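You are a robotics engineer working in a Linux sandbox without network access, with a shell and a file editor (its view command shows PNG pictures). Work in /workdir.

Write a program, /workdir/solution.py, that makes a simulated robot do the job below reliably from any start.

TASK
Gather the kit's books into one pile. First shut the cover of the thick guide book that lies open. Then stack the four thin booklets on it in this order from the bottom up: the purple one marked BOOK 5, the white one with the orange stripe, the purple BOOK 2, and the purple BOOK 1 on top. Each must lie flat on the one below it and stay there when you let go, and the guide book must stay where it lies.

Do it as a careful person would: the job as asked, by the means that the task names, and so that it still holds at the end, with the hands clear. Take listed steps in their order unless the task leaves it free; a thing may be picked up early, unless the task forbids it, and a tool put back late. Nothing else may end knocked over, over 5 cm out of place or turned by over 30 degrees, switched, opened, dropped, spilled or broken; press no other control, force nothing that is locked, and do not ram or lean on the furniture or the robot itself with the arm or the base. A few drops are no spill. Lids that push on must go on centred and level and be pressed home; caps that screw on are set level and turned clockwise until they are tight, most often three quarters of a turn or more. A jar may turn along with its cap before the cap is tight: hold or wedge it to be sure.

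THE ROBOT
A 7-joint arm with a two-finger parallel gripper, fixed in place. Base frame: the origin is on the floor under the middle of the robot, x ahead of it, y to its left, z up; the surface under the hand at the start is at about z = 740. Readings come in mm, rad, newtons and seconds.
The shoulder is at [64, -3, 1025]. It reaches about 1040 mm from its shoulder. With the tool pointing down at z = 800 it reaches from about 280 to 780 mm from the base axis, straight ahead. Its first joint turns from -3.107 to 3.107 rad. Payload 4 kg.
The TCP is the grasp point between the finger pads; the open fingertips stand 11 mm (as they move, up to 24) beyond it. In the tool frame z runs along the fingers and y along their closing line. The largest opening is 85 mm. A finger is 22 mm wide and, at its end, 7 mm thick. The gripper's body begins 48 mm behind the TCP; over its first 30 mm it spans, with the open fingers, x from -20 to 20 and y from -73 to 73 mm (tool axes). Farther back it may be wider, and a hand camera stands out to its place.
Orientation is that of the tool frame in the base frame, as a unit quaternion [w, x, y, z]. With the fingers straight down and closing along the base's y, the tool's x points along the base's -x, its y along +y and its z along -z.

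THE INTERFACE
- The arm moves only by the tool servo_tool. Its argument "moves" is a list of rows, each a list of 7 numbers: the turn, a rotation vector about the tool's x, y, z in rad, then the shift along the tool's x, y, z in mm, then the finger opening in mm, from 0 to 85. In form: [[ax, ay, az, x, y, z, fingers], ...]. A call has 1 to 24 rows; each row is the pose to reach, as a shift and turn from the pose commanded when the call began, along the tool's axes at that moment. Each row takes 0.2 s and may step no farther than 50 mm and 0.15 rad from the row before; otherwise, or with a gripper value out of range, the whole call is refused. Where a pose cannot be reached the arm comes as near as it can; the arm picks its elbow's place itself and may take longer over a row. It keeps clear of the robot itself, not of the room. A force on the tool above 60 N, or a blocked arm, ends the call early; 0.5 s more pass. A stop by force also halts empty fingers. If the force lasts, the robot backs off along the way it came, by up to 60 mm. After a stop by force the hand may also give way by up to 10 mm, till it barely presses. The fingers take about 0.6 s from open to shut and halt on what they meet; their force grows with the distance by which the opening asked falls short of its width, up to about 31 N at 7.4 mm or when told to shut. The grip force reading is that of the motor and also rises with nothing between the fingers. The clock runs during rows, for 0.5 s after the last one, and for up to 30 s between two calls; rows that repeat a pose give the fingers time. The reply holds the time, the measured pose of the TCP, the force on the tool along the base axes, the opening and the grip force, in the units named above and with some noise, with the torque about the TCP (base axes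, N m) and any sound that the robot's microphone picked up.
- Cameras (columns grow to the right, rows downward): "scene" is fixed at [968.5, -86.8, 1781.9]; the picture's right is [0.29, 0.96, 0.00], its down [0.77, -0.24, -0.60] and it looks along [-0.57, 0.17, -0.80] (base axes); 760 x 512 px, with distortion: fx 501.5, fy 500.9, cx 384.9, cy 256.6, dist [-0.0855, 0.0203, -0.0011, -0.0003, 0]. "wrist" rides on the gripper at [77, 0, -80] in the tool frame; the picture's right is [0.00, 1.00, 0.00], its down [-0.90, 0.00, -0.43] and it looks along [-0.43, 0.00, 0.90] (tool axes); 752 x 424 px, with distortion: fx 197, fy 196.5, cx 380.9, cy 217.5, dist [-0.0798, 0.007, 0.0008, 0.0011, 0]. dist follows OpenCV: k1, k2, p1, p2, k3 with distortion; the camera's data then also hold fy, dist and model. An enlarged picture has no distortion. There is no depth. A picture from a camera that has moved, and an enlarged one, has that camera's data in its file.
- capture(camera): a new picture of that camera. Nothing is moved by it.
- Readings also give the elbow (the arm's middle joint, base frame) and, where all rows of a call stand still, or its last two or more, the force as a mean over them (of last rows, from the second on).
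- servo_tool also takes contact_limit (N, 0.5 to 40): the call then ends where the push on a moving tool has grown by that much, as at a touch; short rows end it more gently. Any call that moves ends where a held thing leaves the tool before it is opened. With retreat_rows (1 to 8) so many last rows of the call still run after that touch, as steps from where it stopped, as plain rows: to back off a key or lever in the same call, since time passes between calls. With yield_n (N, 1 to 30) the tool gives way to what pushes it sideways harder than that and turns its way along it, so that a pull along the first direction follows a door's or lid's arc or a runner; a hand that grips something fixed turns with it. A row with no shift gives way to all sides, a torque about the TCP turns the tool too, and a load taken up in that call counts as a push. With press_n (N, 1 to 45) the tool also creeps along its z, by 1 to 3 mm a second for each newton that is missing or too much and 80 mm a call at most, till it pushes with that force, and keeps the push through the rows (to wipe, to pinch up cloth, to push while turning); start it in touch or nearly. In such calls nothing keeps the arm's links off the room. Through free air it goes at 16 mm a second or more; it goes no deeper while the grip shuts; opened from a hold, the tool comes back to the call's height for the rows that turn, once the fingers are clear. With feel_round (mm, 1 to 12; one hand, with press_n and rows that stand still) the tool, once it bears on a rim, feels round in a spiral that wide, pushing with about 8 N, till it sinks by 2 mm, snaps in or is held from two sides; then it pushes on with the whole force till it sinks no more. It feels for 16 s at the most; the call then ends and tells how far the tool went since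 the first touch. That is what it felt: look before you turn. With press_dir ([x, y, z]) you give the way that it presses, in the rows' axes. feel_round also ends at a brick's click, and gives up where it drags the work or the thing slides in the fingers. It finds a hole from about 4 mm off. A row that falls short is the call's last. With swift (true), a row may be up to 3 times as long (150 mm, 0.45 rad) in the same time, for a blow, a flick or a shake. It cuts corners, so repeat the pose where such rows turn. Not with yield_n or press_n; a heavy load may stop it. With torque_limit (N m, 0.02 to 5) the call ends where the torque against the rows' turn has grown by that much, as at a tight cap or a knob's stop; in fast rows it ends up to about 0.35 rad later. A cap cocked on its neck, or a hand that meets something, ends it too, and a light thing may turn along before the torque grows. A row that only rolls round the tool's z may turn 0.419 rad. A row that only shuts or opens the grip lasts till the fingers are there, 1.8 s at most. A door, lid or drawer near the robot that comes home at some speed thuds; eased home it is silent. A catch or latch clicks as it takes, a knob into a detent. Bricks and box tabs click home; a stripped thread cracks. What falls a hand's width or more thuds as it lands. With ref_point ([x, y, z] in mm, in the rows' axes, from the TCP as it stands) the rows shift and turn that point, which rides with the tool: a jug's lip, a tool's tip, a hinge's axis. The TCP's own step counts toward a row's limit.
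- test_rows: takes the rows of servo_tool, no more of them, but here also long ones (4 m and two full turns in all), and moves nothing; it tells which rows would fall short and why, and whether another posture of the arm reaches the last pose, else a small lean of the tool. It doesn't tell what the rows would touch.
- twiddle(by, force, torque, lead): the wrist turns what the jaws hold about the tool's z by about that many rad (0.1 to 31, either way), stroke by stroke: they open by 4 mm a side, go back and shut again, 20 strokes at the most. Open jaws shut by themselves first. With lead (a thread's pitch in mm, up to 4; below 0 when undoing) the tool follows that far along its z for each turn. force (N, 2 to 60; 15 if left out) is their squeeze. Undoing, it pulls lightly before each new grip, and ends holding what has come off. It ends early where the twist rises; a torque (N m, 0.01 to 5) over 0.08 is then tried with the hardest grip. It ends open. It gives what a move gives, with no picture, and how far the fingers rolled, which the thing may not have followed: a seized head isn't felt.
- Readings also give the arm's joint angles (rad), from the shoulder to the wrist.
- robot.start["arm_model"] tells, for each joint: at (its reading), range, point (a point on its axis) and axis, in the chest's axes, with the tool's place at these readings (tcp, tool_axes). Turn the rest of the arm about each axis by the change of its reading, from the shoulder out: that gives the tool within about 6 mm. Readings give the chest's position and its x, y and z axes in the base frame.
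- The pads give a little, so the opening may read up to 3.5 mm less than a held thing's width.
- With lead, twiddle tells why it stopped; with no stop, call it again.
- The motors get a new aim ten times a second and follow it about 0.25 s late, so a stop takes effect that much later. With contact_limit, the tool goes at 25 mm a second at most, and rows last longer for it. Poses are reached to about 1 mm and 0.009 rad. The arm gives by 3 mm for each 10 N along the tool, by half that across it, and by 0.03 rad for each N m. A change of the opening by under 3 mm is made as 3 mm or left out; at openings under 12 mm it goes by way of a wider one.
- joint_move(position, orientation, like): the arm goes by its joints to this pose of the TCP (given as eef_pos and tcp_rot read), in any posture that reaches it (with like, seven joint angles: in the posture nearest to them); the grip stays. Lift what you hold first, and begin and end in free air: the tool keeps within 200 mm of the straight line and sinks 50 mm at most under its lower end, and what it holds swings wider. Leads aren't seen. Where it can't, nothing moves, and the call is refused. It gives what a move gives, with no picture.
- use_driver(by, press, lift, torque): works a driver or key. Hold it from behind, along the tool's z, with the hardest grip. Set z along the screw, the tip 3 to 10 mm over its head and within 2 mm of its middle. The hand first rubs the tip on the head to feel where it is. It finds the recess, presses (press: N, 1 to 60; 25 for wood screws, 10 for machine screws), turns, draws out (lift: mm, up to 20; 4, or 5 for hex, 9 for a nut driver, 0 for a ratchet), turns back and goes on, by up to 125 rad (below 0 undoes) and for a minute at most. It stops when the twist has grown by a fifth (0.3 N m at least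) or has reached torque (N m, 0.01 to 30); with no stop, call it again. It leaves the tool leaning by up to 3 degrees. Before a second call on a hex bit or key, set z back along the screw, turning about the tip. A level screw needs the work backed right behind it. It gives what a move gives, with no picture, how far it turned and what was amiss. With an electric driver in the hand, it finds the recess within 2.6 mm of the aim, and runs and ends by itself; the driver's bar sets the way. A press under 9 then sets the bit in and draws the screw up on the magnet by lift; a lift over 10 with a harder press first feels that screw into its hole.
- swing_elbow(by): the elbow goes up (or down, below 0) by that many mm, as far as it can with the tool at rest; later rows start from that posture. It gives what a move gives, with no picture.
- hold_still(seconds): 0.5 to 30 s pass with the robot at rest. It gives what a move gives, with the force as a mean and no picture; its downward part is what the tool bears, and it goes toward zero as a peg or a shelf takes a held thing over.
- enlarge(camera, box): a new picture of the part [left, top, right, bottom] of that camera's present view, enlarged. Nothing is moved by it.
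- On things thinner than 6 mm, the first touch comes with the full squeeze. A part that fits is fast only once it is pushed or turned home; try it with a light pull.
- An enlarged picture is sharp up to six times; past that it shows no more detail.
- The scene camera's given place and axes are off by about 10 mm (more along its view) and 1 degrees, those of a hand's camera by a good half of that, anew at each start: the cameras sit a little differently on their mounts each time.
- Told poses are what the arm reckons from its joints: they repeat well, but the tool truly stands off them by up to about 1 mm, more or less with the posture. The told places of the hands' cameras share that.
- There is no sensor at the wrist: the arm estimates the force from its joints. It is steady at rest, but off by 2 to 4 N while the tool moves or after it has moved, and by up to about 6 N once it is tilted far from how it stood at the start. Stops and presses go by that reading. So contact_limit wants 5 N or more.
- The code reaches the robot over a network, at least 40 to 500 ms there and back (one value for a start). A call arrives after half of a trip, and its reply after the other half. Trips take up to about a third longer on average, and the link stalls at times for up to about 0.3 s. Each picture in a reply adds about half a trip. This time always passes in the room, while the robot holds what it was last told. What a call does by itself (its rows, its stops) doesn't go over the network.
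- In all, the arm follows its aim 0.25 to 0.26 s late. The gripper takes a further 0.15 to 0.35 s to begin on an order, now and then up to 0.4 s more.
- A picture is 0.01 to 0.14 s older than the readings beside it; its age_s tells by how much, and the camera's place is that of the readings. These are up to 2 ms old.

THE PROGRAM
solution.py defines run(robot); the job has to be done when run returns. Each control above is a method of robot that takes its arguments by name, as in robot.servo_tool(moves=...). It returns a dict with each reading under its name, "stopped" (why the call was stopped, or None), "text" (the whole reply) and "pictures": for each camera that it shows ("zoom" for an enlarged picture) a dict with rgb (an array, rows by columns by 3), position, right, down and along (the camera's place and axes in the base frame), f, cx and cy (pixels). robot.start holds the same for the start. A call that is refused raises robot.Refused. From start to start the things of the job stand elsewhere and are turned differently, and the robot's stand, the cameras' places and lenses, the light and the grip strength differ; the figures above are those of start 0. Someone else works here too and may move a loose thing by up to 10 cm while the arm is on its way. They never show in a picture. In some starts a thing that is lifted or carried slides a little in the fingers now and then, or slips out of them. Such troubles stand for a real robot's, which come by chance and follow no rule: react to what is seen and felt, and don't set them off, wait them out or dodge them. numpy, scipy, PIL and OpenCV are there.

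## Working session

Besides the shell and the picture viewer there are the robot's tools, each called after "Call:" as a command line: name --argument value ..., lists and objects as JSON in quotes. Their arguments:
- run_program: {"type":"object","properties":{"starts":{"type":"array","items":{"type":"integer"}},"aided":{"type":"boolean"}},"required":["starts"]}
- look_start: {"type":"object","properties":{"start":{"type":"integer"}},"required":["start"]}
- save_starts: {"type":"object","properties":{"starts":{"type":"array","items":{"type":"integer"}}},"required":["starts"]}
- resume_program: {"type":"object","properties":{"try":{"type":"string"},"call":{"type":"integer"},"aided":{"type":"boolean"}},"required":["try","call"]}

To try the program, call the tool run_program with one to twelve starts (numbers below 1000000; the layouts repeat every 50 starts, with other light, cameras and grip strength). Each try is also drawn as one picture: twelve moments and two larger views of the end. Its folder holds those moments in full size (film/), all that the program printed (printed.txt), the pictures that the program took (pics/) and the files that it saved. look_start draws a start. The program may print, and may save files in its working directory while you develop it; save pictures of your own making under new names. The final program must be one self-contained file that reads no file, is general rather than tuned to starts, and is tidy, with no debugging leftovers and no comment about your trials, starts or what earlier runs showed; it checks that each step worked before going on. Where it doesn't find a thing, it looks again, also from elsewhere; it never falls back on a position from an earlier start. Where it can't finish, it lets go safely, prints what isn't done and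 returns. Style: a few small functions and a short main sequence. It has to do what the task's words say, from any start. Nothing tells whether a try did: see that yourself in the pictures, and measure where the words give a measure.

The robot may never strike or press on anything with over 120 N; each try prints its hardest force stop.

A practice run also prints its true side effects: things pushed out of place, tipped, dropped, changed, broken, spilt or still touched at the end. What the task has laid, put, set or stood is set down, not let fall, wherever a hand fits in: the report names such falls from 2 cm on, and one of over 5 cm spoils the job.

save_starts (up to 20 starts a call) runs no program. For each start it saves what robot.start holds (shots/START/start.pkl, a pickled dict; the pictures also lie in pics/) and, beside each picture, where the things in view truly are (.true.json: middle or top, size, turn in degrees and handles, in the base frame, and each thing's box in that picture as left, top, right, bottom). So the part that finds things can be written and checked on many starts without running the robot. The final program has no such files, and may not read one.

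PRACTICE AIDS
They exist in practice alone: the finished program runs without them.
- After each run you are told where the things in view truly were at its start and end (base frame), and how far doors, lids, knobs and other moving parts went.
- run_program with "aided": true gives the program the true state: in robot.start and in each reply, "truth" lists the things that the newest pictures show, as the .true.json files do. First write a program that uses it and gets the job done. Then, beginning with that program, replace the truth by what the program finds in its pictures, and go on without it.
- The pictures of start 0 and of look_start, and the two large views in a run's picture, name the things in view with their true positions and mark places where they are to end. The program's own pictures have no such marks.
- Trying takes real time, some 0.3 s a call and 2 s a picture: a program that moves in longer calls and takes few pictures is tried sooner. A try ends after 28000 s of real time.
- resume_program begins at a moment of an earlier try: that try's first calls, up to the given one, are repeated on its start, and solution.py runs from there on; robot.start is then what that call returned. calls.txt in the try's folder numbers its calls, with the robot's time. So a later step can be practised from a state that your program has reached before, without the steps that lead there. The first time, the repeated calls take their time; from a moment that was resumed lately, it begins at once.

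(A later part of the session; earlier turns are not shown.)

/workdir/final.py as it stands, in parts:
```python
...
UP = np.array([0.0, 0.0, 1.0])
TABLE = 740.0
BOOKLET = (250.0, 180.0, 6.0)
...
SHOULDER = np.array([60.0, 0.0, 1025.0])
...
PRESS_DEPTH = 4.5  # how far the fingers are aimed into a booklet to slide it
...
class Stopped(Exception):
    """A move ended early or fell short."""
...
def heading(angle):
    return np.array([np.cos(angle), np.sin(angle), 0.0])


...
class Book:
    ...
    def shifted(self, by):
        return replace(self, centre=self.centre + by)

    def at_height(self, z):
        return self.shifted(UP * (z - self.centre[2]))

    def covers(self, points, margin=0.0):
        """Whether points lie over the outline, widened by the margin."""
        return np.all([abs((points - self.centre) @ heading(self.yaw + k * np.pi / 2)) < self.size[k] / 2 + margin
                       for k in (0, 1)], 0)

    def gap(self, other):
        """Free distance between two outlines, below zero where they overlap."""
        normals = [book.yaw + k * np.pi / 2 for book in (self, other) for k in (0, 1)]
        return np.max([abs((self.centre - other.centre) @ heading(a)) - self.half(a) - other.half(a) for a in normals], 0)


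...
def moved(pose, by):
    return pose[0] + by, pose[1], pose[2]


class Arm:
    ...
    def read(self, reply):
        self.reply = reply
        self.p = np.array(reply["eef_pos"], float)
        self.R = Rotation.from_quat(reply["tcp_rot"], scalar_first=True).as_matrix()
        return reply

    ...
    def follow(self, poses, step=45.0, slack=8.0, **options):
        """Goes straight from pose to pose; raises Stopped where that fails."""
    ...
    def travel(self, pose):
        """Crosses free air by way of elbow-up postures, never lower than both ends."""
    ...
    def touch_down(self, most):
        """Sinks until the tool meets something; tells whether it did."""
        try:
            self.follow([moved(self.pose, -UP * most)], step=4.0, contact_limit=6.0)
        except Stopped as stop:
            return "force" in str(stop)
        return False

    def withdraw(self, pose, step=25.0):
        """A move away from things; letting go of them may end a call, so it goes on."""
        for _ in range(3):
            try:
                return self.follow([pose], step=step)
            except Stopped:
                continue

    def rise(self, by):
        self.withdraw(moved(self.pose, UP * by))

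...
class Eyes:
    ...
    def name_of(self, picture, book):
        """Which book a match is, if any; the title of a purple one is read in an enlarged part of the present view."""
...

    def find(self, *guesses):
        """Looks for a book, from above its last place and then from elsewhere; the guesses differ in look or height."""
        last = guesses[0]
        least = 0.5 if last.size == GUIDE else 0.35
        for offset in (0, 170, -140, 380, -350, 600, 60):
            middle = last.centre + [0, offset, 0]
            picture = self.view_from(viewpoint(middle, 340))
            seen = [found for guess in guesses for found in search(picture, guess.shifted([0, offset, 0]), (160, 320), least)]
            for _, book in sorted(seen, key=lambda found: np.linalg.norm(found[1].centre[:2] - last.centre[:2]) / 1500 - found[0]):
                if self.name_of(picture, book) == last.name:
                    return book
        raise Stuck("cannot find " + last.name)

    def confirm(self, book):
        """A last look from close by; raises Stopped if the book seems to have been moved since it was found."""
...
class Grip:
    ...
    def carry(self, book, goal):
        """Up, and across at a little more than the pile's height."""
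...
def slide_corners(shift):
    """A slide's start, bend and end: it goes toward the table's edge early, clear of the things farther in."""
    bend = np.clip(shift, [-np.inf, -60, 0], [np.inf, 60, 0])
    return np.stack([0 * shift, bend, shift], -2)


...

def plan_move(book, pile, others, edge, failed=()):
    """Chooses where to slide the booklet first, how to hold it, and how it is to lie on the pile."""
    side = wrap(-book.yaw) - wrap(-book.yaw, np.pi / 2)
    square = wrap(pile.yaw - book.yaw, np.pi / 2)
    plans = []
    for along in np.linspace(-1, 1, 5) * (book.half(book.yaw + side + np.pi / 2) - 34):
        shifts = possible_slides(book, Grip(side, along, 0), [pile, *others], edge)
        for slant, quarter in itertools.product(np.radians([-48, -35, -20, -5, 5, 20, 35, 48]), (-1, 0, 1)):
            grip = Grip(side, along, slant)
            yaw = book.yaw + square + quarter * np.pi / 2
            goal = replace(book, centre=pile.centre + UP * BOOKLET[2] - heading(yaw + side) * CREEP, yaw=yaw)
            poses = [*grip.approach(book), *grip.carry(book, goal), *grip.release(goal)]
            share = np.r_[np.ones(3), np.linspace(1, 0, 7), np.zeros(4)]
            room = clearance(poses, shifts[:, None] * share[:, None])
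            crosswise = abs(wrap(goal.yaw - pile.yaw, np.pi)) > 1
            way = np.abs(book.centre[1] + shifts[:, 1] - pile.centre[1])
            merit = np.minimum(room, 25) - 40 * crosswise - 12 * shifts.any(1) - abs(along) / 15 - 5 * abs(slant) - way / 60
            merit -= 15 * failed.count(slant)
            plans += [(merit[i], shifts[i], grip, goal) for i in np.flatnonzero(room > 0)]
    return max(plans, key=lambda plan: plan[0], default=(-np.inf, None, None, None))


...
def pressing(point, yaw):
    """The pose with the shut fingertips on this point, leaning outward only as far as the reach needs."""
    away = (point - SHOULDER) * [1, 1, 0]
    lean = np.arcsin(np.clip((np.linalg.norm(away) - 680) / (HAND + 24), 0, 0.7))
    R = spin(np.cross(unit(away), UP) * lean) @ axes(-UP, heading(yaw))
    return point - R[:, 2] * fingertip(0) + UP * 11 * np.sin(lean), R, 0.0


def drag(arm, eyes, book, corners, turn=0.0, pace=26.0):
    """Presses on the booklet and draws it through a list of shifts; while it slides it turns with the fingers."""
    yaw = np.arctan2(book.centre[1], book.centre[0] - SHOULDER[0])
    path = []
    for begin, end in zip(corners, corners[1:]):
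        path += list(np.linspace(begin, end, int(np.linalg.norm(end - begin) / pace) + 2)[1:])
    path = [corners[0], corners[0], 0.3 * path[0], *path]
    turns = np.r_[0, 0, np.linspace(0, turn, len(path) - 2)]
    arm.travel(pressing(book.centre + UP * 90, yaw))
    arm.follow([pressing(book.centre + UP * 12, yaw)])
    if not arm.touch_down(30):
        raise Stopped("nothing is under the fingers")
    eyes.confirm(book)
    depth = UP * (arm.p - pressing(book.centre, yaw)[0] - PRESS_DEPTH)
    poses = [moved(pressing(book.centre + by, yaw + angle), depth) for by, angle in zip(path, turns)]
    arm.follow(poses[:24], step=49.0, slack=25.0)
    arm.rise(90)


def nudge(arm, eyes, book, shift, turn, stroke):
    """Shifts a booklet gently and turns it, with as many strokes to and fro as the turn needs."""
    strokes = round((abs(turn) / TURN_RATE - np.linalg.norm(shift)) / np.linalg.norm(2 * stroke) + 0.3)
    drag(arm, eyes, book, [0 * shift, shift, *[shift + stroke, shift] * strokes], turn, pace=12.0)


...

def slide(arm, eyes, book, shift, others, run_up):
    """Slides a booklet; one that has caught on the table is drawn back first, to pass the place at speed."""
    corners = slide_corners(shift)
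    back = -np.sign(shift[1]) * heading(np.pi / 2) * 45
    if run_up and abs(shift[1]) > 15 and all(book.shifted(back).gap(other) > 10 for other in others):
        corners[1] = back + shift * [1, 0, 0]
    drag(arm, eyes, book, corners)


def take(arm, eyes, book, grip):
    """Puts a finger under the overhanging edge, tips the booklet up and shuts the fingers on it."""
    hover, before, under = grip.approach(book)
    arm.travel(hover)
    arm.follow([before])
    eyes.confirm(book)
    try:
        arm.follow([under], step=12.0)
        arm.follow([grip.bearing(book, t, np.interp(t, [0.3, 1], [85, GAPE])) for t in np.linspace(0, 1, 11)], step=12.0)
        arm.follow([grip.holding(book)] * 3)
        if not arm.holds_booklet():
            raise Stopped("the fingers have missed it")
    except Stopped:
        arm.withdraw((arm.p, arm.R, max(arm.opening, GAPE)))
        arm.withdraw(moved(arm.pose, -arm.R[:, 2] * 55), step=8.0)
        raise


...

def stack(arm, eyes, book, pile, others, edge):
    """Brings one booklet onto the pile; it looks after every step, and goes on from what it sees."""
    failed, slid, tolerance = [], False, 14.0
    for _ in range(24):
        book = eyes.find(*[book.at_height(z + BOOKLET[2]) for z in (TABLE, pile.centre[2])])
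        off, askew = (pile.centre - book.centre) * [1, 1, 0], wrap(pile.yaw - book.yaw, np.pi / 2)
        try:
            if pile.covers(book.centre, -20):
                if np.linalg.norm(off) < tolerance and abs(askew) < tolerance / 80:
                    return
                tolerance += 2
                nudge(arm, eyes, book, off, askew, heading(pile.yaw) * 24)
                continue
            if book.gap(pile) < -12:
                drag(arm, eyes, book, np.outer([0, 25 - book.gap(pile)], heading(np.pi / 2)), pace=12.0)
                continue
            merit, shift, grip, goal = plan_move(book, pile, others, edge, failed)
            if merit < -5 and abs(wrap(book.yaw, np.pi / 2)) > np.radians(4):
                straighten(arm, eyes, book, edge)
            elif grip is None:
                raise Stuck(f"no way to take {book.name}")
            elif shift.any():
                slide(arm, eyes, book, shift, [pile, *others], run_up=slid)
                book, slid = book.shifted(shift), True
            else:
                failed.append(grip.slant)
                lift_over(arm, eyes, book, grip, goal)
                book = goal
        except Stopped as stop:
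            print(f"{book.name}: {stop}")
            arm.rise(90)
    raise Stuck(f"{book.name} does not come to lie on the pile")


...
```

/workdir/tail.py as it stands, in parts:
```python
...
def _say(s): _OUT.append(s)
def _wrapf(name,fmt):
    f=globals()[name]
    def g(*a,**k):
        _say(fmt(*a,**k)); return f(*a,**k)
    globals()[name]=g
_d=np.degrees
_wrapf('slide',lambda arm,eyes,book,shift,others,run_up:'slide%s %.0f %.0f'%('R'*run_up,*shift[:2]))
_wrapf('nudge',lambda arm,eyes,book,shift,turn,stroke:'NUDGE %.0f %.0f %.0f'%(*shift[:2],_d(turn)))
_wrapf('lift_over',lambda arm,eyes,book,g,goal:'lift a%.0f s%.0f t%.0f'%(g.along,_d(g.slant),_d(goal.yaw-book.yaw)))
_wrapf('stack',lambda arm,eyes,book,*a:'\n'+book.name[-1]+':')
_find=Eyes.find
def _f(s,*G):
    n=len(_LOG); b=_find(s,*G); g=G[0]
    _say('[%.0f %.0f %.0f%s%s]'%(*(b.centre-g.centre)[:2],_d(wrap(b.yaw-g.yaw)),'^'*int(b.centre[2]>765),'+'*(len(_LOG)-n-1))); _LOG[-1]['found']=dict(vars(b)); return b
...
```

```bash
cd /workdir && python - <<'EOF'
s=open('final.py').read()
a=s.index("def slide(arm"); b=s.index("def take(arm")
s=s[:a]+'''def slide(arm, eyes, book, shift, home):
    """Slides a booklet briskly; one that has caught on the table is drawn back toward its home first, for a run-up."""
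    corners = slide_corners(shift)
    back = np.clip(0.7 * (home - book.centre)[1], -90, 90)
    if back * shift[1] < 0 and min(abs(back), abs(shift[1])) > 15:
        corners[1] = shift[0], back, 0
    drag(arm, eyes, book, corners, pace=40.0)


'''+s[b:]
s=s.replace("def drag(arm, eyes, book, corners, turn=0.0, pace=26.0):","def drag(arm, eyes, book, corners, turn=0.0, pace=12.0):")
s=s.replace("shift] * strokes], turn, pace=12.0)","shift] * strokes], turn)")
s=s.replace("heading(np.pi / 2)), pace=12.0)","heading(np.pi / 2)))")
s=s.replace("def plan_move(book, pile, others, edge, failed=()):\n    \"\"\"Chooses where to slide the booklet first, how to hold it, and how it is to lie on the pile.\"\"\"",
 "def plan_move(book, pile, others, edge, slants_used=(), slides=0):\n    \"\"\"Chooses where to slide the booklet first, how to hold it and how to lay it; it shuns what has not worked.\"\"\"")
s=s.replace("merit -= 15 * failed.count(slant)","merit -= 15 * slants_used.count(slant) + 3 * slides**2 * (np.abs(shifts[:, 1]) > 15)")
s=s.replace("failed, slid, tolerance = [], False, 14.0","home, slants_used, slides, tolerance = book.centre, [], 0, 14.0")
s=s.replace("plan_move(book, pile, others, edge, failed)","plan_move(book, pile, others, edge, slants_used, slides)")
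s=s.replace("""slide(arm, eyes, book, shift, [pile, *others], run_up=slid)
                book, slid = book.shifted(shift), True""","""slide(arm, eyes, book, shift, home)
                book, slides = book.shifted(shift), slides + 1""")
s=s.replace("failed.append(grip.slant)","slants_used.append(grip.slant)")
open('final.py','w').write(s)
t=open('tail.py').read()
t=t.replace("lambda arm,eyes,book,shift,others,run_up:'slide%s %.0f %.0f'%('R'*run_up,*shift[:2])","lambda arm,eyes,book,shift,home:'slide %.0f %.0f'%(*shift[:2],)")
open('tail.py','w').write(t)
EOF
diff final_v1.py final.py | grep -c '^>' ; grep -n "pace" final.py; cat final.py tail.py > solution.py; python -c "import solution"
```

```text
31
222:        for t in np.linspace(0, 1, int(np.abs(end - begin).max() / 0.08) + 2)[1:]:
527:    arc = [bearing(a, np.interp(abs(a - 90), [15, 70], [28, 60])) for a in [*range(175, 95, -5), *np.linspace(80, last, 16)]]
581:        for t in np.linspace(0, 1, 7):
610:    swept = book.shifted(np.linspace(corners[:, :-1], corners[:, 1:], 20))
621:    for along in np.linspace(-1, 1, 5) * (book.half(book.yaw + side + np.pi / 2) - 34):
628:            share = np.r_[np.ones(3), np.linspace(1, 0, 7), np.zeros(4)]
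648:def drag(arm, eyes, book, corners, turn=0.0, pace=12.0):
653:        path += list(np.linspace(begin, end, int(np.linalg.norm(end - begin) / pace) + 2)[1:])
655:    turns = np.r_[0, 0, np.linspace(0, turn, len(path) - 2)]
686:    drag(arm, eyes, book, corners, pace=40.0)
697:        arm.follow([grip.bearing(book, t, np.interp(t, [0.3, 1], [85, GAPE])) for t in np.linspace(0, 1, 11)], step=12.0)
```

Call:
run_program --starts '[30,35,36,37,38,39,50,51,52,53]'

```text
start 30: the program ran to its end; ended at 437 s after 175 calls; force stops 1, the hardest at 60 N; side effects: none; picture: runs/034_start30/film.png
truly, at the start (base frame, mm): guide book cover middle [400.0, -530.0, 772.0], turned to 175.0 degrees (shut 0.0, open 175.0); plan booklet middle [416.0, -55.0, 743.0], turned 13.0 degrees; assembly guide book middle [400.0, -320.0, 751.0], turned 90.0 degrees; plan booklet middle [390.0, 240.0, 743.0], turned -90.0 degrees; plan booklet middle [390.0, 430.0, 743.0], turned -90.0 degrees; plan booklet middle [390.0, 620.0, 743.0], turned -90.0 degrees
truly, at the end (base frame, mm): guide book cover middle [400.0, -320.0, 763.0], turned to -0.0 degrees (shut 0.0, open 175.0); plan booklet middle [400.0, -315.0, 767.0], turned -92.0 degrees; assembly guide book middle [400.0, -320.0, 751.0], turned 90.0 degrees; plan booklet middle [398.0, -321.0, 773.0], turned -90.0 degrees; plan booklet middle [398.0, -321.0, 778.0], turned -90.0 degrees; plan booklet middle [399.0, -322.0, 784.0], turned -90.0 degrees; finished parts tray middle [620.0, -190.0, 754.0], turned -90.0 degrees; plate cleaner spray trigger middle [750.0, -240.0, 920.0], turned to -0.0 degrees (shut 0.0, open 20.0); sponge middle [615.0, -35.0, 756.0]
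truly, parts that move: guide book cover turns from 0 (shut) to 175 (open) degrees: 175 at the start, -0 to 175 on the way, -0 at the end; plate cleaner spray trigger turns from 0 (shut) to 20 (open) degrees: -0 at the start, -0 to -0 on the way, -0 at the end; foot block jaw slides from 0 (shut) to 3 (open) mm: 3 at the start, 3 to 3 on the way, 3 at the end; parts scale tare button slides from 0 (shut) to 2 (open) mm: -0 at the start, -0 to -0 on the way, -0 at the end
n7 edge 285.2 err[-1  5 -5] [-2 -2 0] [0 0 0] 
5: [0 -2 0] NUDGE -88 -0 -14 [-86 0 -10] slide 4 60 [-2 -2 -0] lift a91 s-48 t-93 [0 -3 -2^] 
t: [0 0 0] slide -26 -350 [-2 0 -1] lift a0 s48 t1 [5 0 0^] 
2: [0 -0 0] slide -26 -540 <BOOK 2: stopped in row 15: the force on the tool passed its limit at 60 N (the readings are from after the sto> [-22 -346 -1++] slide -5 -190 [2 2 -1] lift a0 s48 t2 [6 0 0^] 
1: [0 0 0] slide -26 -730 [-5 18 -1] lift a0 s48 t1 [8 -2 0^] <The guide is shut and the four booklets are stacked on it.> t435 elbow 1072 j3 1.2

start 35: the program ran to its end; ended at 384 s after 158 calls; force stops 0; side effects: none; picture: runs/034_start35/film.png
truly, at the start (base frame, mm): guide book cover middle [400.0, -480.0, 772.0], turned to 175.0 degrees (shut 0.0, open 175.0); plan booklet middle [398.0, 39.0, 743.0], turned 79.0 degrees; assembly guide book middle [400.0, -270.0, 751.0], turned 90.0 degrees; plan booklet middle [390.0, 290.0, 743.0], turned -90.0 degrees; plan booklet middle [390.0, 480.0, 743.0], turned -90.0 degrees; plan booklet middle [390.0, 670.0, 743.0], turned -90.0 degrees
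truly, at the end (base frame, mm): guide book cover middle [400.0, -270.0, 763.0], turned to -0.0 degrees (shut 0.0, open 175.0); plan booklet middle [405.0, -269.0, 767.0], turned 91.0 degrees; assembly guide book middle [400.0, -270.0, 751.0], turned 90.0 degrees; plan booklet middle [404.0, -269.0, 773.0], turned -89.0 degrees; plan booklet middle [400.0, -271.0, 778.0], turned -90.0 degrees; plan booklet middle [405.0, -270.0, 784.0], turned -89.0 degrees; finished parts tray middle [620.0, -140.0, 754.0], turned -90.0 degrees; plate cleaner spray trigger middle [750.0, -190.0, 920.0], turned to -0.0 degrees (shut 0.0, open 20.0); sponge middle [615.0, 15.0, 756.0]
truly, parts that move: guide book cover turns from 0 (shut) to 175 (open) degrees: 175 at the start, -0 to 175 on the way, -0 at the end; plate cleaner spray trigger turns from 0 (shut) to 20 (open) degrees: -0 at the start, -0 to -0 on the way, -0 at the end; parts scale tare button slides from 0 (shut) to 2 (open) mm: -0 at the start, -0 to -0 on the way, -0 at the end; foot block jaw slides from 0 (shut) to 3 (open) mm: 3 at the start, 3 to 3 on the way, 3 at the end
? n7 edge 284.0 err[  5   6 -10] [-2 0 0] [0 0 0] 
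5: [0 0 0] NUDGE -36 -0 11 [-35 0 7] slide 3 -90 [2 0 -0] lift a-56 s48 t5 [10 0 2^] 
t: [2 0 0] slide -28 -350 [-2 2 0] lift a-28 s48 t0 [13 0 1^] 
2: [2 0 0] slide -28 -540 [-4 0 -1] lift a-28 s48 t1 [8 -0 0^] 
1: [2 0 0] slide -28 -730 [-4 20 0] lift a-56 s48 t0 [14 0 1^] <The guide is shut and the four booklets are stacked on it.> t383 elbow 1114 j3 1.9

start 36: the program ran to its end; ended at 475 s after 182 calls; force stops 0; side effects: none; picture: runs/034_start36/film.png
truly, at the start (base frame, mm): guide book cover middle [400.0, -480.0, 772.0], turned to 175.0 degrees (shut 0.0, open 175.0); plan booklet middle [386.0, 2.0, 743.0], turned 73.0 degrees; assembly guide book middle [400.0, -270.0, 751.0], turned 90.0 degrees; plan booklet middle [390.0, 290.0, 743.0], turned -90.0 degrees; plan booklet middle [390.0, 480.0, 743.0], turned -90.0 degrees; plan booklet middle [390.0, 670.0, 743.0], turned -90.0 degrees
truly, at the end (base frame, mm): guide book cover middle [400.0, -270.0, 763.0], turned to -0.0 degrees (shut 0.0, open 175.0); plan booklet middle [404.0, -274.0, 767.0], turned 88.0 degrees; assembly guide book middle [400.0, -270.0, 751.0], turned 90.0 degrees; plan booklet middle [411.0, -271.0, 773.0], turned -90.0 degrees; plan booklet middle [402.0, -269.0, 778.0], turned -90.0 degrees; plan booklet middle [401.0, -269.0, 784.0], turned -94.0 degrees; finished parts tray middle [620.0, -140.0, 754.0], turned -90.0 degrees; sponge middle [615.0, 15.0, 756.0]
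truly, parts that move: guide book cover turns from 0 (shut) to 175 (open) degrees: 175 at the start, -0 to 175 on the way, -0 at the end; plate cleaner spray trigger turns from 0 (shut) to 20 (open) degrees: -0 at the start, -0 to -0 on the way, -0 at the end; parts scale tare button slides from 0 (shut) to 2 (open) mm: -0 at the start, -0 to -0 on the way, -0 at the end
? n7 edge 280.5 err[ 5 10 -4] [0 0 0] [0 0 0] 
5: [0 -2 -0] NUDGE -25 -0 18 [-25 0 11] NUDGE 0 0 6 [0 0 4] slide 3 -50 [-4 2 -1] lift a-56 s48 t3 <BOOK 5: it has been moved> [0 0 0] lift a-56 s48 t3 [14 -5 -2^] 
t: [2 -2 0] slide -29 -340 [-4 5 -2] lift a-56 s48 t2 [18 -2 0^] 
2: [2 0 0] slide -30 -530 [-2 2 0] lift a-28 s48 t0 [10 0 0^] 
1: [2 0 0] slide -30 -720 [2 38 0] lift a-56 s48 t0 [24 -10 -6^] NUDGE -14 10 6 [-14 10 2^] <The guide is shut and the four booklets are stacked on it.> t473 elbow 1113 j3 1.9

start 37: the program ran to its end; ended at 411 s after 175 calls; force stops 0; side effects: none; picture: runs/034_start37/film.png
truly, at the start (base frame, mm): guide book cover middle [400.0, -480.0, 772.0], turned to 175.0 degrees (shut 0.0, open 175.0); plan booklet middle [388.0, 11.0, 743.0], turned -166.0 degrees; assembly guide book middle [400.0, -270.0, 751.0], turned 90.0 degrees; plan booklet middle [390.0, 290.0, 743.0], turned -90.0 degrees; plan booklet middle [390.0, 480.0, 743.0], turned -90.0 degrees; plan booklet middle [390.0, 670.0, 743.0], turned -90.0 degrees
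truly, at the end (base frame, mm): guide book cover middle [400.0, -270.0, 763.0], turned to -0.0 degrees (shut 0.0, open 175.0); plan booklet middle [403.0, -276.0, 767.0], turned 88.0 degrees; assembly guide book middle [400.0, -270.0, 751.0], turned 90.0 degrees; plan booklet middle [399.0, -268.0, 773.0], turned -89.0 degrees; plan booklet middle [406.0, -270.0, 778.0], turned -89.0 degrees; plan booklet middle [400.0, -269.0, 784.0], turned -89.0 degrees; finished parts tray middle [620.0, -140.0, 754.0], turned -90.0 degrees; plate cleaner spray trigger middle [750.0, -190.0, 920.0], turned to -0.0 degrees (shut 0.0, open 20.0); sponge middle [615.0, 15.0, 756.0]
truly, parts that move: guide book cover turns from 0 (shut) to 175 (open) degrees: 175 at the start, -0 to 175 on the way, -0 at the end; plate cleaner spray trigger turns from 0 (shut) to 20 (open) degrees: -0 at the start, -0 to -0 on the way, -0 at the end; parts scale tare button slides from 0 (shut) to 2 (open) mm: -0 at the start, -0 to -0 on the way, -0 at the end; dryer dial turns from -45 (shut) to 45 (open) degrees: -45 at the start, -45 to -45 on the way, -45 at the end; orange pulley bearing slides from 0 (shut) to 6 (open) mm: 0 at the start, 0 to 0 on the way, 0 at the end; teal pulley bearing slides from 0 (shut) to 6 (open) mm: 0 at the start, 0 to 0 on the way, 0 at the end
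? ? n7 edge 281.5 err[ 3 13  3] [-2 0 0] [2 0 0] 
5: [0 -2 -0] NUDGE -62 -0 -14 [-60 -3 -14] lift a91 s-48 t-90 [2 -15 -2^] 
t: [2 0 0] slide -30 -350 [2 10 -2] lift a-56 s48 t2 [6 2 1^] 
2: ? [3 -1 0+] slide -32 -540 [0 2 -9] lift a-56 s48 t9 [14 0 1^] 
1: [0 0 0] slide -30 -730 ? ? ? [2 644 0+++] slide -1 -640 [-4 14 -1] lift a-56 s48 t1 [6 0 2^] <The guide is shut and the four booklets are stacked on it.> t409 elbow 1079 j3 1.2

start 38: the program ran to its end; ended at 392 s after 148 calls; force stops 0; side effects: none; picture: runs/034_start38/film.png
truly, at the start (base frame, mm): guide book cover middle [450.0, -530.0, 772.0], turned to 175.0 degrees (shut 0.0, open 175.0); plan booklet middle [440.0, -60.0, 743.0], turned -90.0 degrees; assembly guide book middle [450.0, -320.0, 751.0], turned 90.0 degrees; plan booklet middle [434.0, 212.0, 743.0], turned 84.0 degrees; plan booklet middle [440.0, 430.0, 743.0], turned -90.0 degrees; plan booklet middle [440.0, 620.0, 743.0], turned -90.0 degrees
truly, at the end (base frame, mm): guide book cover middle [450.0, -320.0, 763.0], turned to -0.0 degrees (shut 0.0, open 175.0); plan booklet middle [452.0, -319.0, 767.0], turned -89.0 degrees; assembly guide book middle [450.0, -320.0, 751.0], turned 90.0 degrees; plan booklet middle [453.0, -319.0, 773.0], turned 91.0 degrees; plan booklet middle [452.0, -320.0, 778.0], turned -90.0 degrees; plan booklet middle [451.0, -321.0, 784.0], turned -90.0 degrees; finished parts tray middle [670.0, -190.0, 754.0], turned -90.0 degrees; sponge middle [665.0, -35.0, 756.0]
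truly, parts that move: guide book cover turns from 0 (shut) to 175 (open) degrees: 175 at the start, -0 to 175 on the way, -0 at the end; parts scale tare button slides from 0 (shut) to 2 (open) mm: -0 at the start, -0 to -0 on the way, -0 at the end; inner tension plunger slides from 0 (shut) to 2 (open) mm: 0 at the start, 0 to 0 on the way, 0 at the end; plate cleaner spray trigger turns from 0 (shut) to 20 (open) degrees: -0 at the start, -0 to -0 on the way, -0 at the end
n7 edge 331.0 err[ 3 -1 -5] [0 0 0] [0 0 0] 
5: [0 -2 0] slide -29 -50 [2 2 -3] lift a0 s48 t3 [10 2 1^] 
t: [2 0 0] slide -22 -310 [2 4 -2] lift a-28 s48 t7 [12 0 1^] 
2: [2 2 0] slide -29 -540 [2 12 0] lift a0 s48 t0 [10 0 0^] 
1: [0 2 0] slide -29 -730 [-4 0 -1] lift a0 s48 t1 [10 0 0^] <The guide is shut and the four booklets are stacked on it.> t390 elbow 1120 j3 2.0

start 39: the program ran to its end; ended at 412 s after 173 calls; force stops 0; side effects: none; picture: runs/034_start39/film.png
truly, at the start (base frame, mm): guide book cover middle [209.0, -222.0, 772.0], turned to 175.0 degrees (shut 0.0, open 175.0); plan booklet middle [398.0, 131.0, 743.0], turned 96.0 degrees; assembly guide book middle [419.0, -220.0, 751.0], turned 1.0 degrees; plan booklet middle [390.0, 340.0, 743.0], turned -90.0 degrees; plan booklet middle [390.0, 530.0, 743.0], turned -90.0 degrees; plan booklet middle [390.0, 720.0, 743.0], turned -90.0 degrees; plate cleaner spray trigger middle [750.0, -140.0, 920.0], turned to -0.0 degrees (shut 0.0, open 20.0); finished parts tray middle [620.0, -90.0, 754.0], turned -90.0 degrees
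truly, at the end (base frame, mm): guide book cover middle [419.0, -220.0, 763.0], turned to -0.0 degrees (shut 0.0, open 175.0); assembly guide book middle [419.0, -220.0, 751.0], turned 1.0 degrees; plan booklet middle [419.0, -216.0, 773.0], turned -179.0 degrees; plan booklet middle [417.0, -223.0, 778.0], turned 179.0 degrees; plan booklet middle [418.0, -227.0, 784.0], turned 179.0 degrees; finished parts tray middle [620.0, -90.0, 754.0], turned -90.0 degrees; plate cleaner spray trigger middle [750.0, -140.0, 920.0], turned to -0.0 degrees (shut 0.0, open 20.0); sponge middle [615.0, 65.0, 756.0]
truly, parts that move: guide book cover turns from 0 (shut) to 175 (open) degrees: 175 at the start, -0 to 175 on the way, -0 at the end; plate cleaner spray trigger turns from 0 (shut) to 20 (open) degrees: -0 at the start, -0 to -0 on the way, -0 at the end; parts scale tare button slides from 0 (shut) to 2 (open) mm: -0 at the start, -0 to -0 on the way, -0 at the end
n7 edge 283.6 err[2 2 0] [0 2 -1] [0 0 0] 
5: [0 0 0] NUDGE -35 -0 -6 <BOOK 5: it has been moved> [6 -72 14] NUDGE -41 -0 -19 [-42 0 -10] NUDGE 0 0 -9 [-2 -2 -5] lift a28 s-48 t-93 [-0 -6 0^] 
t: [0 0 0] slide -26 -260 [6 92 0^] lift a0 s-48 t-89 <white booklet: it has been moved> [-5 16 0] lift a0 s-48 t-89 [0 -5 0^] 
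2: [0 0 0] slide -26 -450 [3 5 2] lift a0 s-48 t-91 [-2 -12 -2^] 
1: [0 0 0] slide -26 -640 [3 14 0] lift a0 s-48 t-89 [0 -15 -2^] <The guide is shut and the four booklets are stacked on it.> t410 elbow 1132 j3 1.7

start 50: the program ran to its end; ended at 411 s after 147 calls; force stops 0; side effects: none; picture: runs/034_start50/film.png
truly, at the start (base frame, mm): guide book cover middle [147.0, -295.0, 772.0], turned to 175.0 degrees (shut 0.0, open 175.0); plan booklet middle [401.0, 72.0, 743.0], turned -81.0 degrees; assembly guide book middle [357.0, -292.0, 751.0], turned 1.0 degrees; plan booklet middle [390.0, 340.0, 743.0], turned -90.0 degrees; plan booklet middle [390.0, 530.0, 743.0], turned -90.0 degrees; plan booklet middle [390.0, 720.0, 743.0], turned -90.0 degrees
truly, at the end (base frame, mm): guide book cover middle [356.0, -295.0, 763.0], turned to -0.0 degrees (shut 0.0, open 175.0); plan booklet middle [356.0, -283.0, 767.0], turned -178.0 degrees; assembly guide book middle [356.0, -295.0, 751.0], turned 2.0 degrees; plan booklet middle [356.0, -301.0, 773.0], turned -178.0 degrees; plan booklet middle [355.0, -299.0, 778.0], turned -178.0 degrees; plan booklet middle [355.0, -288.0, 784.0], turned -179.0 degrees; finished parts tray middle [620.0, -90.0, 754.0], turned -90.0 degrees; spare nut bag middle [521.0, -552.0, 749.0], turned -90.0 degrees
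truly, parts that move: guide book cover turns from 0 (shut) to 175 (open) degrees: 175 at the start, -0 to 175 on the way, -0 at the end; plate cleaner spray trigger turns from 0 (shut) to 20 (open) degrees: -0 at the start, -0 to -0 on the way, -0 at the end; parts scale tare button slides from 0 (shut) to 2 (open) mm: -0 at the start, -0 to -0 on the way, -0 at the end; foot block jaw slides from 0 (shut) to 3 (open) mm: 3 at the start, 3 to 3 on the way, 3 at the end
n7 edge 279.1 err[-5  1  6] [-2 -2 0] [0 -2 2] 
5: [0 0 0] NUDGE -39 -0 -9 [-37 0 -6] lift a28 s-48 t-92 [-1 2 0^] 
t: [0 2 0] slide -29 -240 [0 10 0] lift a0 s-48 t-88 [0 -12 -0^] 
2: [0 2 0] slide -29 -430 [2 5 -2] lift a0 s-48 t-87 [-0 -14 -0^] 
1: [2 2 0] slide -30 -620 [2 2 0] lift a0 s-48 t-88 [0 -3 -2^] <The guide is shut and the four booklets are stacked on it.> t409 elbow 1129 j3 1.2

start 51: the program ran to its end; ended at 434 s after 157 calls; force stops 0; side effects: none; picture: runs/034_start51/film.png
truly, at the start (base frame, mm): guide book cover middle [450.0, -480.0, 772.0], turned to 175.0 degrees (shut 0.0, open 175.0); plan booklet middle [439.0, -29.0, 743.0], turned -88.0 degrees; assembly guide book middle [450.0, -270.0, 751.0], turned 90.0 degrees; plan booklet middle [443.0, 264.0, 743.0], turned -98.0 degrees; plan booklet middle [440.0, 480.0, 743.0], turned -90.0 degrees; plan booklet middle [440.0, 670.0, 743.0], turned -90.0 degrees
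truly, at the end (base frame, mm): guide book cover middle [450.0, -270.0, 763.0], turned to -0.0 degrees (shut 0.0, open 175.0); assembly guide book middle [450.0, -270.0, 751.0], turned 90.0 degrees; plan booklet middle [455.0, -273.0, 773.0], turned -89.0 degrees; plan booklet middle [454.0, -271.0, 778.0], turned -90.0 degrees; plan booklet middle [453.0, -271.0, 784.0], turned -90.0 degrees; finished parts tray middle [670.0, -140.0, 754.0], turned -90.0 degrees; plate cleaner spray trigger middle [800.0, -190.0, 920.0], turned to -0.0 degrees (shut 0.0, open 20.0); sponge middle [665.0, 15.0, 756.0]
truly, parts that move: guide book cover turns from 0 (shut) to 175 (open) degrees: 175 at the start, -0 to 175 on the way, -0 at the end; plate cleaner spray trigger turns from 0 (shut) to 20 (open) degrees: -0 at the start, -0 to -0 on the way, -0 at the end; parts scale tare button slides from 0 (shut) to 2 (open) mm: -0 at the start, -0 to -0 on the way, -0 at the end; dryer dial turns from -45 (shut) to 45 (open) degrees: -45 at the start, -45 to -45 on the way, -45 at the end; orange pulley bearing slides from 0 (shut) to 6 (open) mm: 0 at the start, 0 to 0 on the way, 0 at the end
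? n7 edge 332.0 err[-1  1  0] [0 0 0] [0 -2 0] 
5: [0 0 0] slide -27 -30 [2 0 3] lift a0 s48 t-5 [8 2 1^] 
t: [-2 -2 0] NUDGE -30 -0 8 [-28 2 4] slide 2 -320 [0 6 7] lift a0 s48 t-3 [8 -3 0^] 
2: [0 0 0] slide -28 -540 [-2 2 -1] lift a-28 s48 t1 [12 2 0^] 
1: [0 0 0] slide -28 -730 [2 16 -1] lift a-28 s48 t1 [12 0 0^] <The guide is shut and the four booklets are stacked on it.> t431 elbow 1138 j3 1.9

start 52: the program ran to its end; ended at 391 s after 162 calls; force stops 0; side effects: none; picture: runs/034_start52/film.png
truly, at the start (base frame, mm): guide book cover middle [256.0, -237.0, 772.0], turned to 175.0 degrees (shut 0.0, open 175.0); plan booklet middle [468.0, 61.0, 743.0], turned 179.0 degrees; assembly guide book middle [466.0, -242.0, 751.0], turned -1.0 degrees; plan booklet middle [490.0, 340.0, 743.0], turned -90.0 degrees; plan booklet middle [490.0, 530.0, 743.0], turned -90.0 degrees; plan booklet middle [490.0, 720.0, 743.0], turned -90.0 degrees
truly, at the end (base frame, mm): guide book cover middle [466.0, -243.0, 763.0], turned to -0.0 degrees (shut 0.0, open 175.0); plan booklet middle [455.0, -242.0, 767.0], turned -180.0 degrees; assembly guide book middle [466.0, -243.0, 751.0], turned -1.0 degrees; plan booklet middle [465.0, -241.0, 773.0], turned 179.0 degrees; plan booklet middle [465.0, -246.0, 778.0], turned 179.0 degrees; plan booklet middle [465.0, -245.0, 784.0], turned 179.0 degrees; finished parts tray middle [720.0, -90.0, 754.0], turned -90.0 degrees; plate cleaner spray trigger middle [850.0, -140.0, 920.0], turned to -0.0 degrees (shut 0.0, open 20.0)
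truly, parts that move: guide book cover turns from 0 (shut) to 175 (open) degrees: 175 at the start, -0 to 175 on the way, -0 at the end; plate cleaner spray trigger turns from 0 (shut) to 20 (open) degrees: -0 at the start, -0 to -0 on the way, -0 at the end; parts scale tare button slides from 0 (shut) to 2 (open) mm: -0 at the start, -0 to -0 on the way, -0 at the end; orange pulley bearing slides from 0 (shut) to 6 (open) mm: 0 at the start, 0 to 0 on the way, 0 at the end
n7 edge 381.4 err[-3  7  6] [-2 2 -1] <cover: it has been moved> [0 0 0] [0 -2 0] 
5: [0 0 0] slide -40 -10 [2 0 0] lift a-91 s48 t0 [-2 2 1^] 
t: [0 -2 0] slide -29 -160 <white booklet: it has been moved> [15 -25 1] slide -44 -50 [0 0 -1] lift a0 s-5 t-91 [0 -6 0^] 
2: [-2 -0 0] slide -29 -350 [6 10 1] lift a0 s-20 t-92 [-0 -12 -0^] 
1: [0 0 0] slide -30 -470 [-2 14 0] lift a0 s-5 t-91 [0 -10 -0^] <The guide is shut and the four booklets are stacked on it.> t389 elbow 1105 j3 1.3

start 53: the program ran to its end; ended at 421 s after 156 calls; force stops 0; side effects: none; picture: runs/034_start53/film.png
truly, at the start (base frame, mm): guide book cover middle [450.0, -480.0, 772.0], turned to 175.0 degrees (shut 0.0, open 175.0); plan booklet middle [469.0, 0.0, 743.0], turned -165.0 degrees; assembly guide book middle [450.0, -270.0, 751.0], turned 90.0 degrees; plan booklet middle [440.0, 290.0, 743.0], turned -90.0 degrees; plan booklet middle [440.0, 480.0, 743.0], turned -90.0 degrees; plan booklet middle [440.0, 670.0, 743.0], turned -90.0 degrees
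truly, at the end (base frame, mm): guide book cover middle [450.0, -270.0, 763.0], turned to -0.0 degrees (shut 0.0, open 175.0); plan booklet middle [449.0, -268.0, 767.0], turned 89.0 degrees; assembly guide book middle [450.0, -270.0, 751.0], turned 90.0 degrees; plan booklet middle [451.0, -270.0, 773.0], turned -89.0 degrees; plan booklet middle [446.0, -271.0, 778.0], turned -90.0 degrees; plan booklet middle [453.0, -269.0, 784.0], turned -89.0 degrees; finished parts tray middle [670.0, -140.0, 754.0], turned -90.0 degrees; sponge middle [665.0, 15.0, 756.0]
truly, parts that move: guide book cover turns from 0 (shut) to 175 (open) degrees: 175 at the start, -0 to 175 on the way, -0 at the end; plate cleaner spray trigger turns from 0 (shut) to 20 (open) degrees: -0 at the start, -0 to -0 on the way, -0 at the end; parts scale tare button slides from 0 (shut) to 2 (open) mm: -0 at the start, -0 to -0 on the way, -0 at the end; foot block jaw slides from 0 (shut) to 3 (open) mm: 3 at the start, 3 to 3 on the way, 3 at the end
n7 edge 330.7 err[ 0 -3 13] [-2 0 0] [0 0 0] 
5: [0 0 -0] NUDGE -94 -0 -15 <BOOK 5: it has been moved> [-6 30 -2] NUDGE -89 -0 -12 [-86 -2 -10] lift a46 s-48 t-92 [0 -6 -1^] 
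t: [2 0 0] slide -31 -350 [-2 0 0] lift a-28 s48 t0 [5 0 0^] 
2: [0 0 0] slide -31 -540 [0 0 0] lift a-28 s48 t0 [5 -0 0^] 
1: [0 0 0] slide -31 -730 [-2 12 -2] lift a-56 s48 t2 [12 2 1^] <The guide is shut and the four booklets are stacked on it.> t419 elbow 1062 j3 2.1
```

```bash
cd /workdir && python - <<'EOF'
s=open('final.py').read()
s=s.replace('''    def find(self, *guesses):
        """Looks for a book, from above its last place and then from elsewhere; the guesses differ in look or height."""''','''    def find(self, *guesses, possible=lambda book: True):
        """Looks for a book, from above its last place and then from elsewhere; the guesses differ in look or height."""''')
s=s.replace("                if self.name_of(picture, book) == last.name:","                if possible(book) and self.name_of(picture, book) == last.name:")
a=s.index("def drag(arm"); b=s.index("def nudge(arm")
s=s[:a]+'''def drag(arm, eyes, book, corners, turn=0.0, pace=12.0, off_centre=0.0):
    """Presses on the booklet and draws it through a list of shifts; while it slides it turns with the fingers."""
    spot = book.centre + off_centre
    yaw = np.arctan2(spot[1], spot[0] - SHOULDER[0])
    path = []
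    for begin, end in zip(corners, corners[1:]):
        path += list(np.linspace(begin, end, int(np.linalg.norm(end - begin) / pace) + 2)[1:])
    path = [corners[0], corners[0], 0.3 * path[0], *path]
    turns = np.r_[0, 0, np.linspace(0, turn, len(path) - 2)]
    arm.travel(pressing(spot + UP * 90, yaw))
    arm.follow([pressing(spot + UP * 12, yaw)])
    if not arm.touch_down(spot[2] + 22 - TABLE):
        raise Stopped("nothing is under the fingers")
    eyes.confirm(book)
    depth = UP * (arm.p - pressing(spot, yaw)[0] - PRESS_DEPTH)
    poses = [moved(pressing(spot + by, yaw + angle), depth) for by, angle in zip(path, turns)]
    arm.follow(poses[:24], step=49.0, slack=25.0)
    arm.rise(90)


'''+s[b:]
s=s.replace('''def take(arm, eyes, book, grip):''','''def pull_off(arm, eyes, book, pile):
    """Draws a booklet that leans on the pile off it, by its low edge."""
    away = heading(np.pi / 2)
    low_edge = away * (BOOKLET[1] / 2 - 25) + UP * (pile.centre[2] - book.centre[2])
    drag(arm, eyes, book, np.outer([0, 25 - book.gap(pile)], away), off_centre=low_edge)


def take(arm, eyes, book, grip):''')
s=s.replace("drag(arm, eyes, book, np.outer([0, 25 - book.gap(pile)], heading(np.pi / 2)))","pull_off(arm, eyes, book, pile)")
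s=s.replace('''def stack(arm, eyes, book, pile, others, edge):''','''def find_booklet(eyes, book, pile):
    """Finds a booklet where it lies, on the table or on the pile."""
    def possible(found):
        return found.gap(pile) < 0 if found.centre[2] > pile.centre[2] else not pile.covers(found.centre)
    return eyes.find(*[book.at_height(z + BOOKLET[2]) for z in (TABLE, pile.centre[2])], possible=possible)


def stack(arm, eyes, book, pile, others, edge):''')
s=s.replace("        book = eyes.find(*[book.at_height(z + BOOKLET[2]) for z in (TABLE, pile.centre[2])])\n        off,","        book = find_booklet(eyes, book, pile)\n        off,")
open('final.py','w').write(s)
t=open('tail.py').read()
t=t.replace("def _f(s,*G):\n    n=len(_LOG); b=_find(s,*G)","def _f(s,*G,**K):\n    n=len(_LOG); b=_find(s,*G,**K)")
t=t.replace("_wrapf('stack'","_wrapf('pull_off',lambda *a:'PULL')\n_wrapf('stack'")
open('tail.py','w').write(t)
EOF
cat > slip.py <<'EOF'

# ---- test of the recovery: the first carry of each booklet lets go on the way
_DROP={'BOOK 5':3,'white booklet':4,'BOOK 2':2,'BOOK 1':4}
_lift=lift_over
def lift_over(arm,eyes,book,grip,goal):
    k=_DROP.pop(book.name,None)
    if k is None: return _lift(arm,eyes,book,grip,goal)
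    _say('DROP%d'%k)
    take(arm,eyes,book,grip)
    way=grip.carry(book,goal)
    arm.follow(way[:k+1],step=30.)
    arm.withdraw((arm.p,arm.R,20.))
    arm.withdraw(moved(arm.pose,-arm.R[:,2]*42),step=45.)
    arm.withdraw((arm.p+UP*25,arm.R,0.))
    arm.follow([moved(w,UP*25) for w in way[k+1:]],step=30.)
    raise Stopped('it has slipped out')
EOF
cat final.py tail.py slip.py > solution.py; python -c "import solution"
```

```text
(no output)
```

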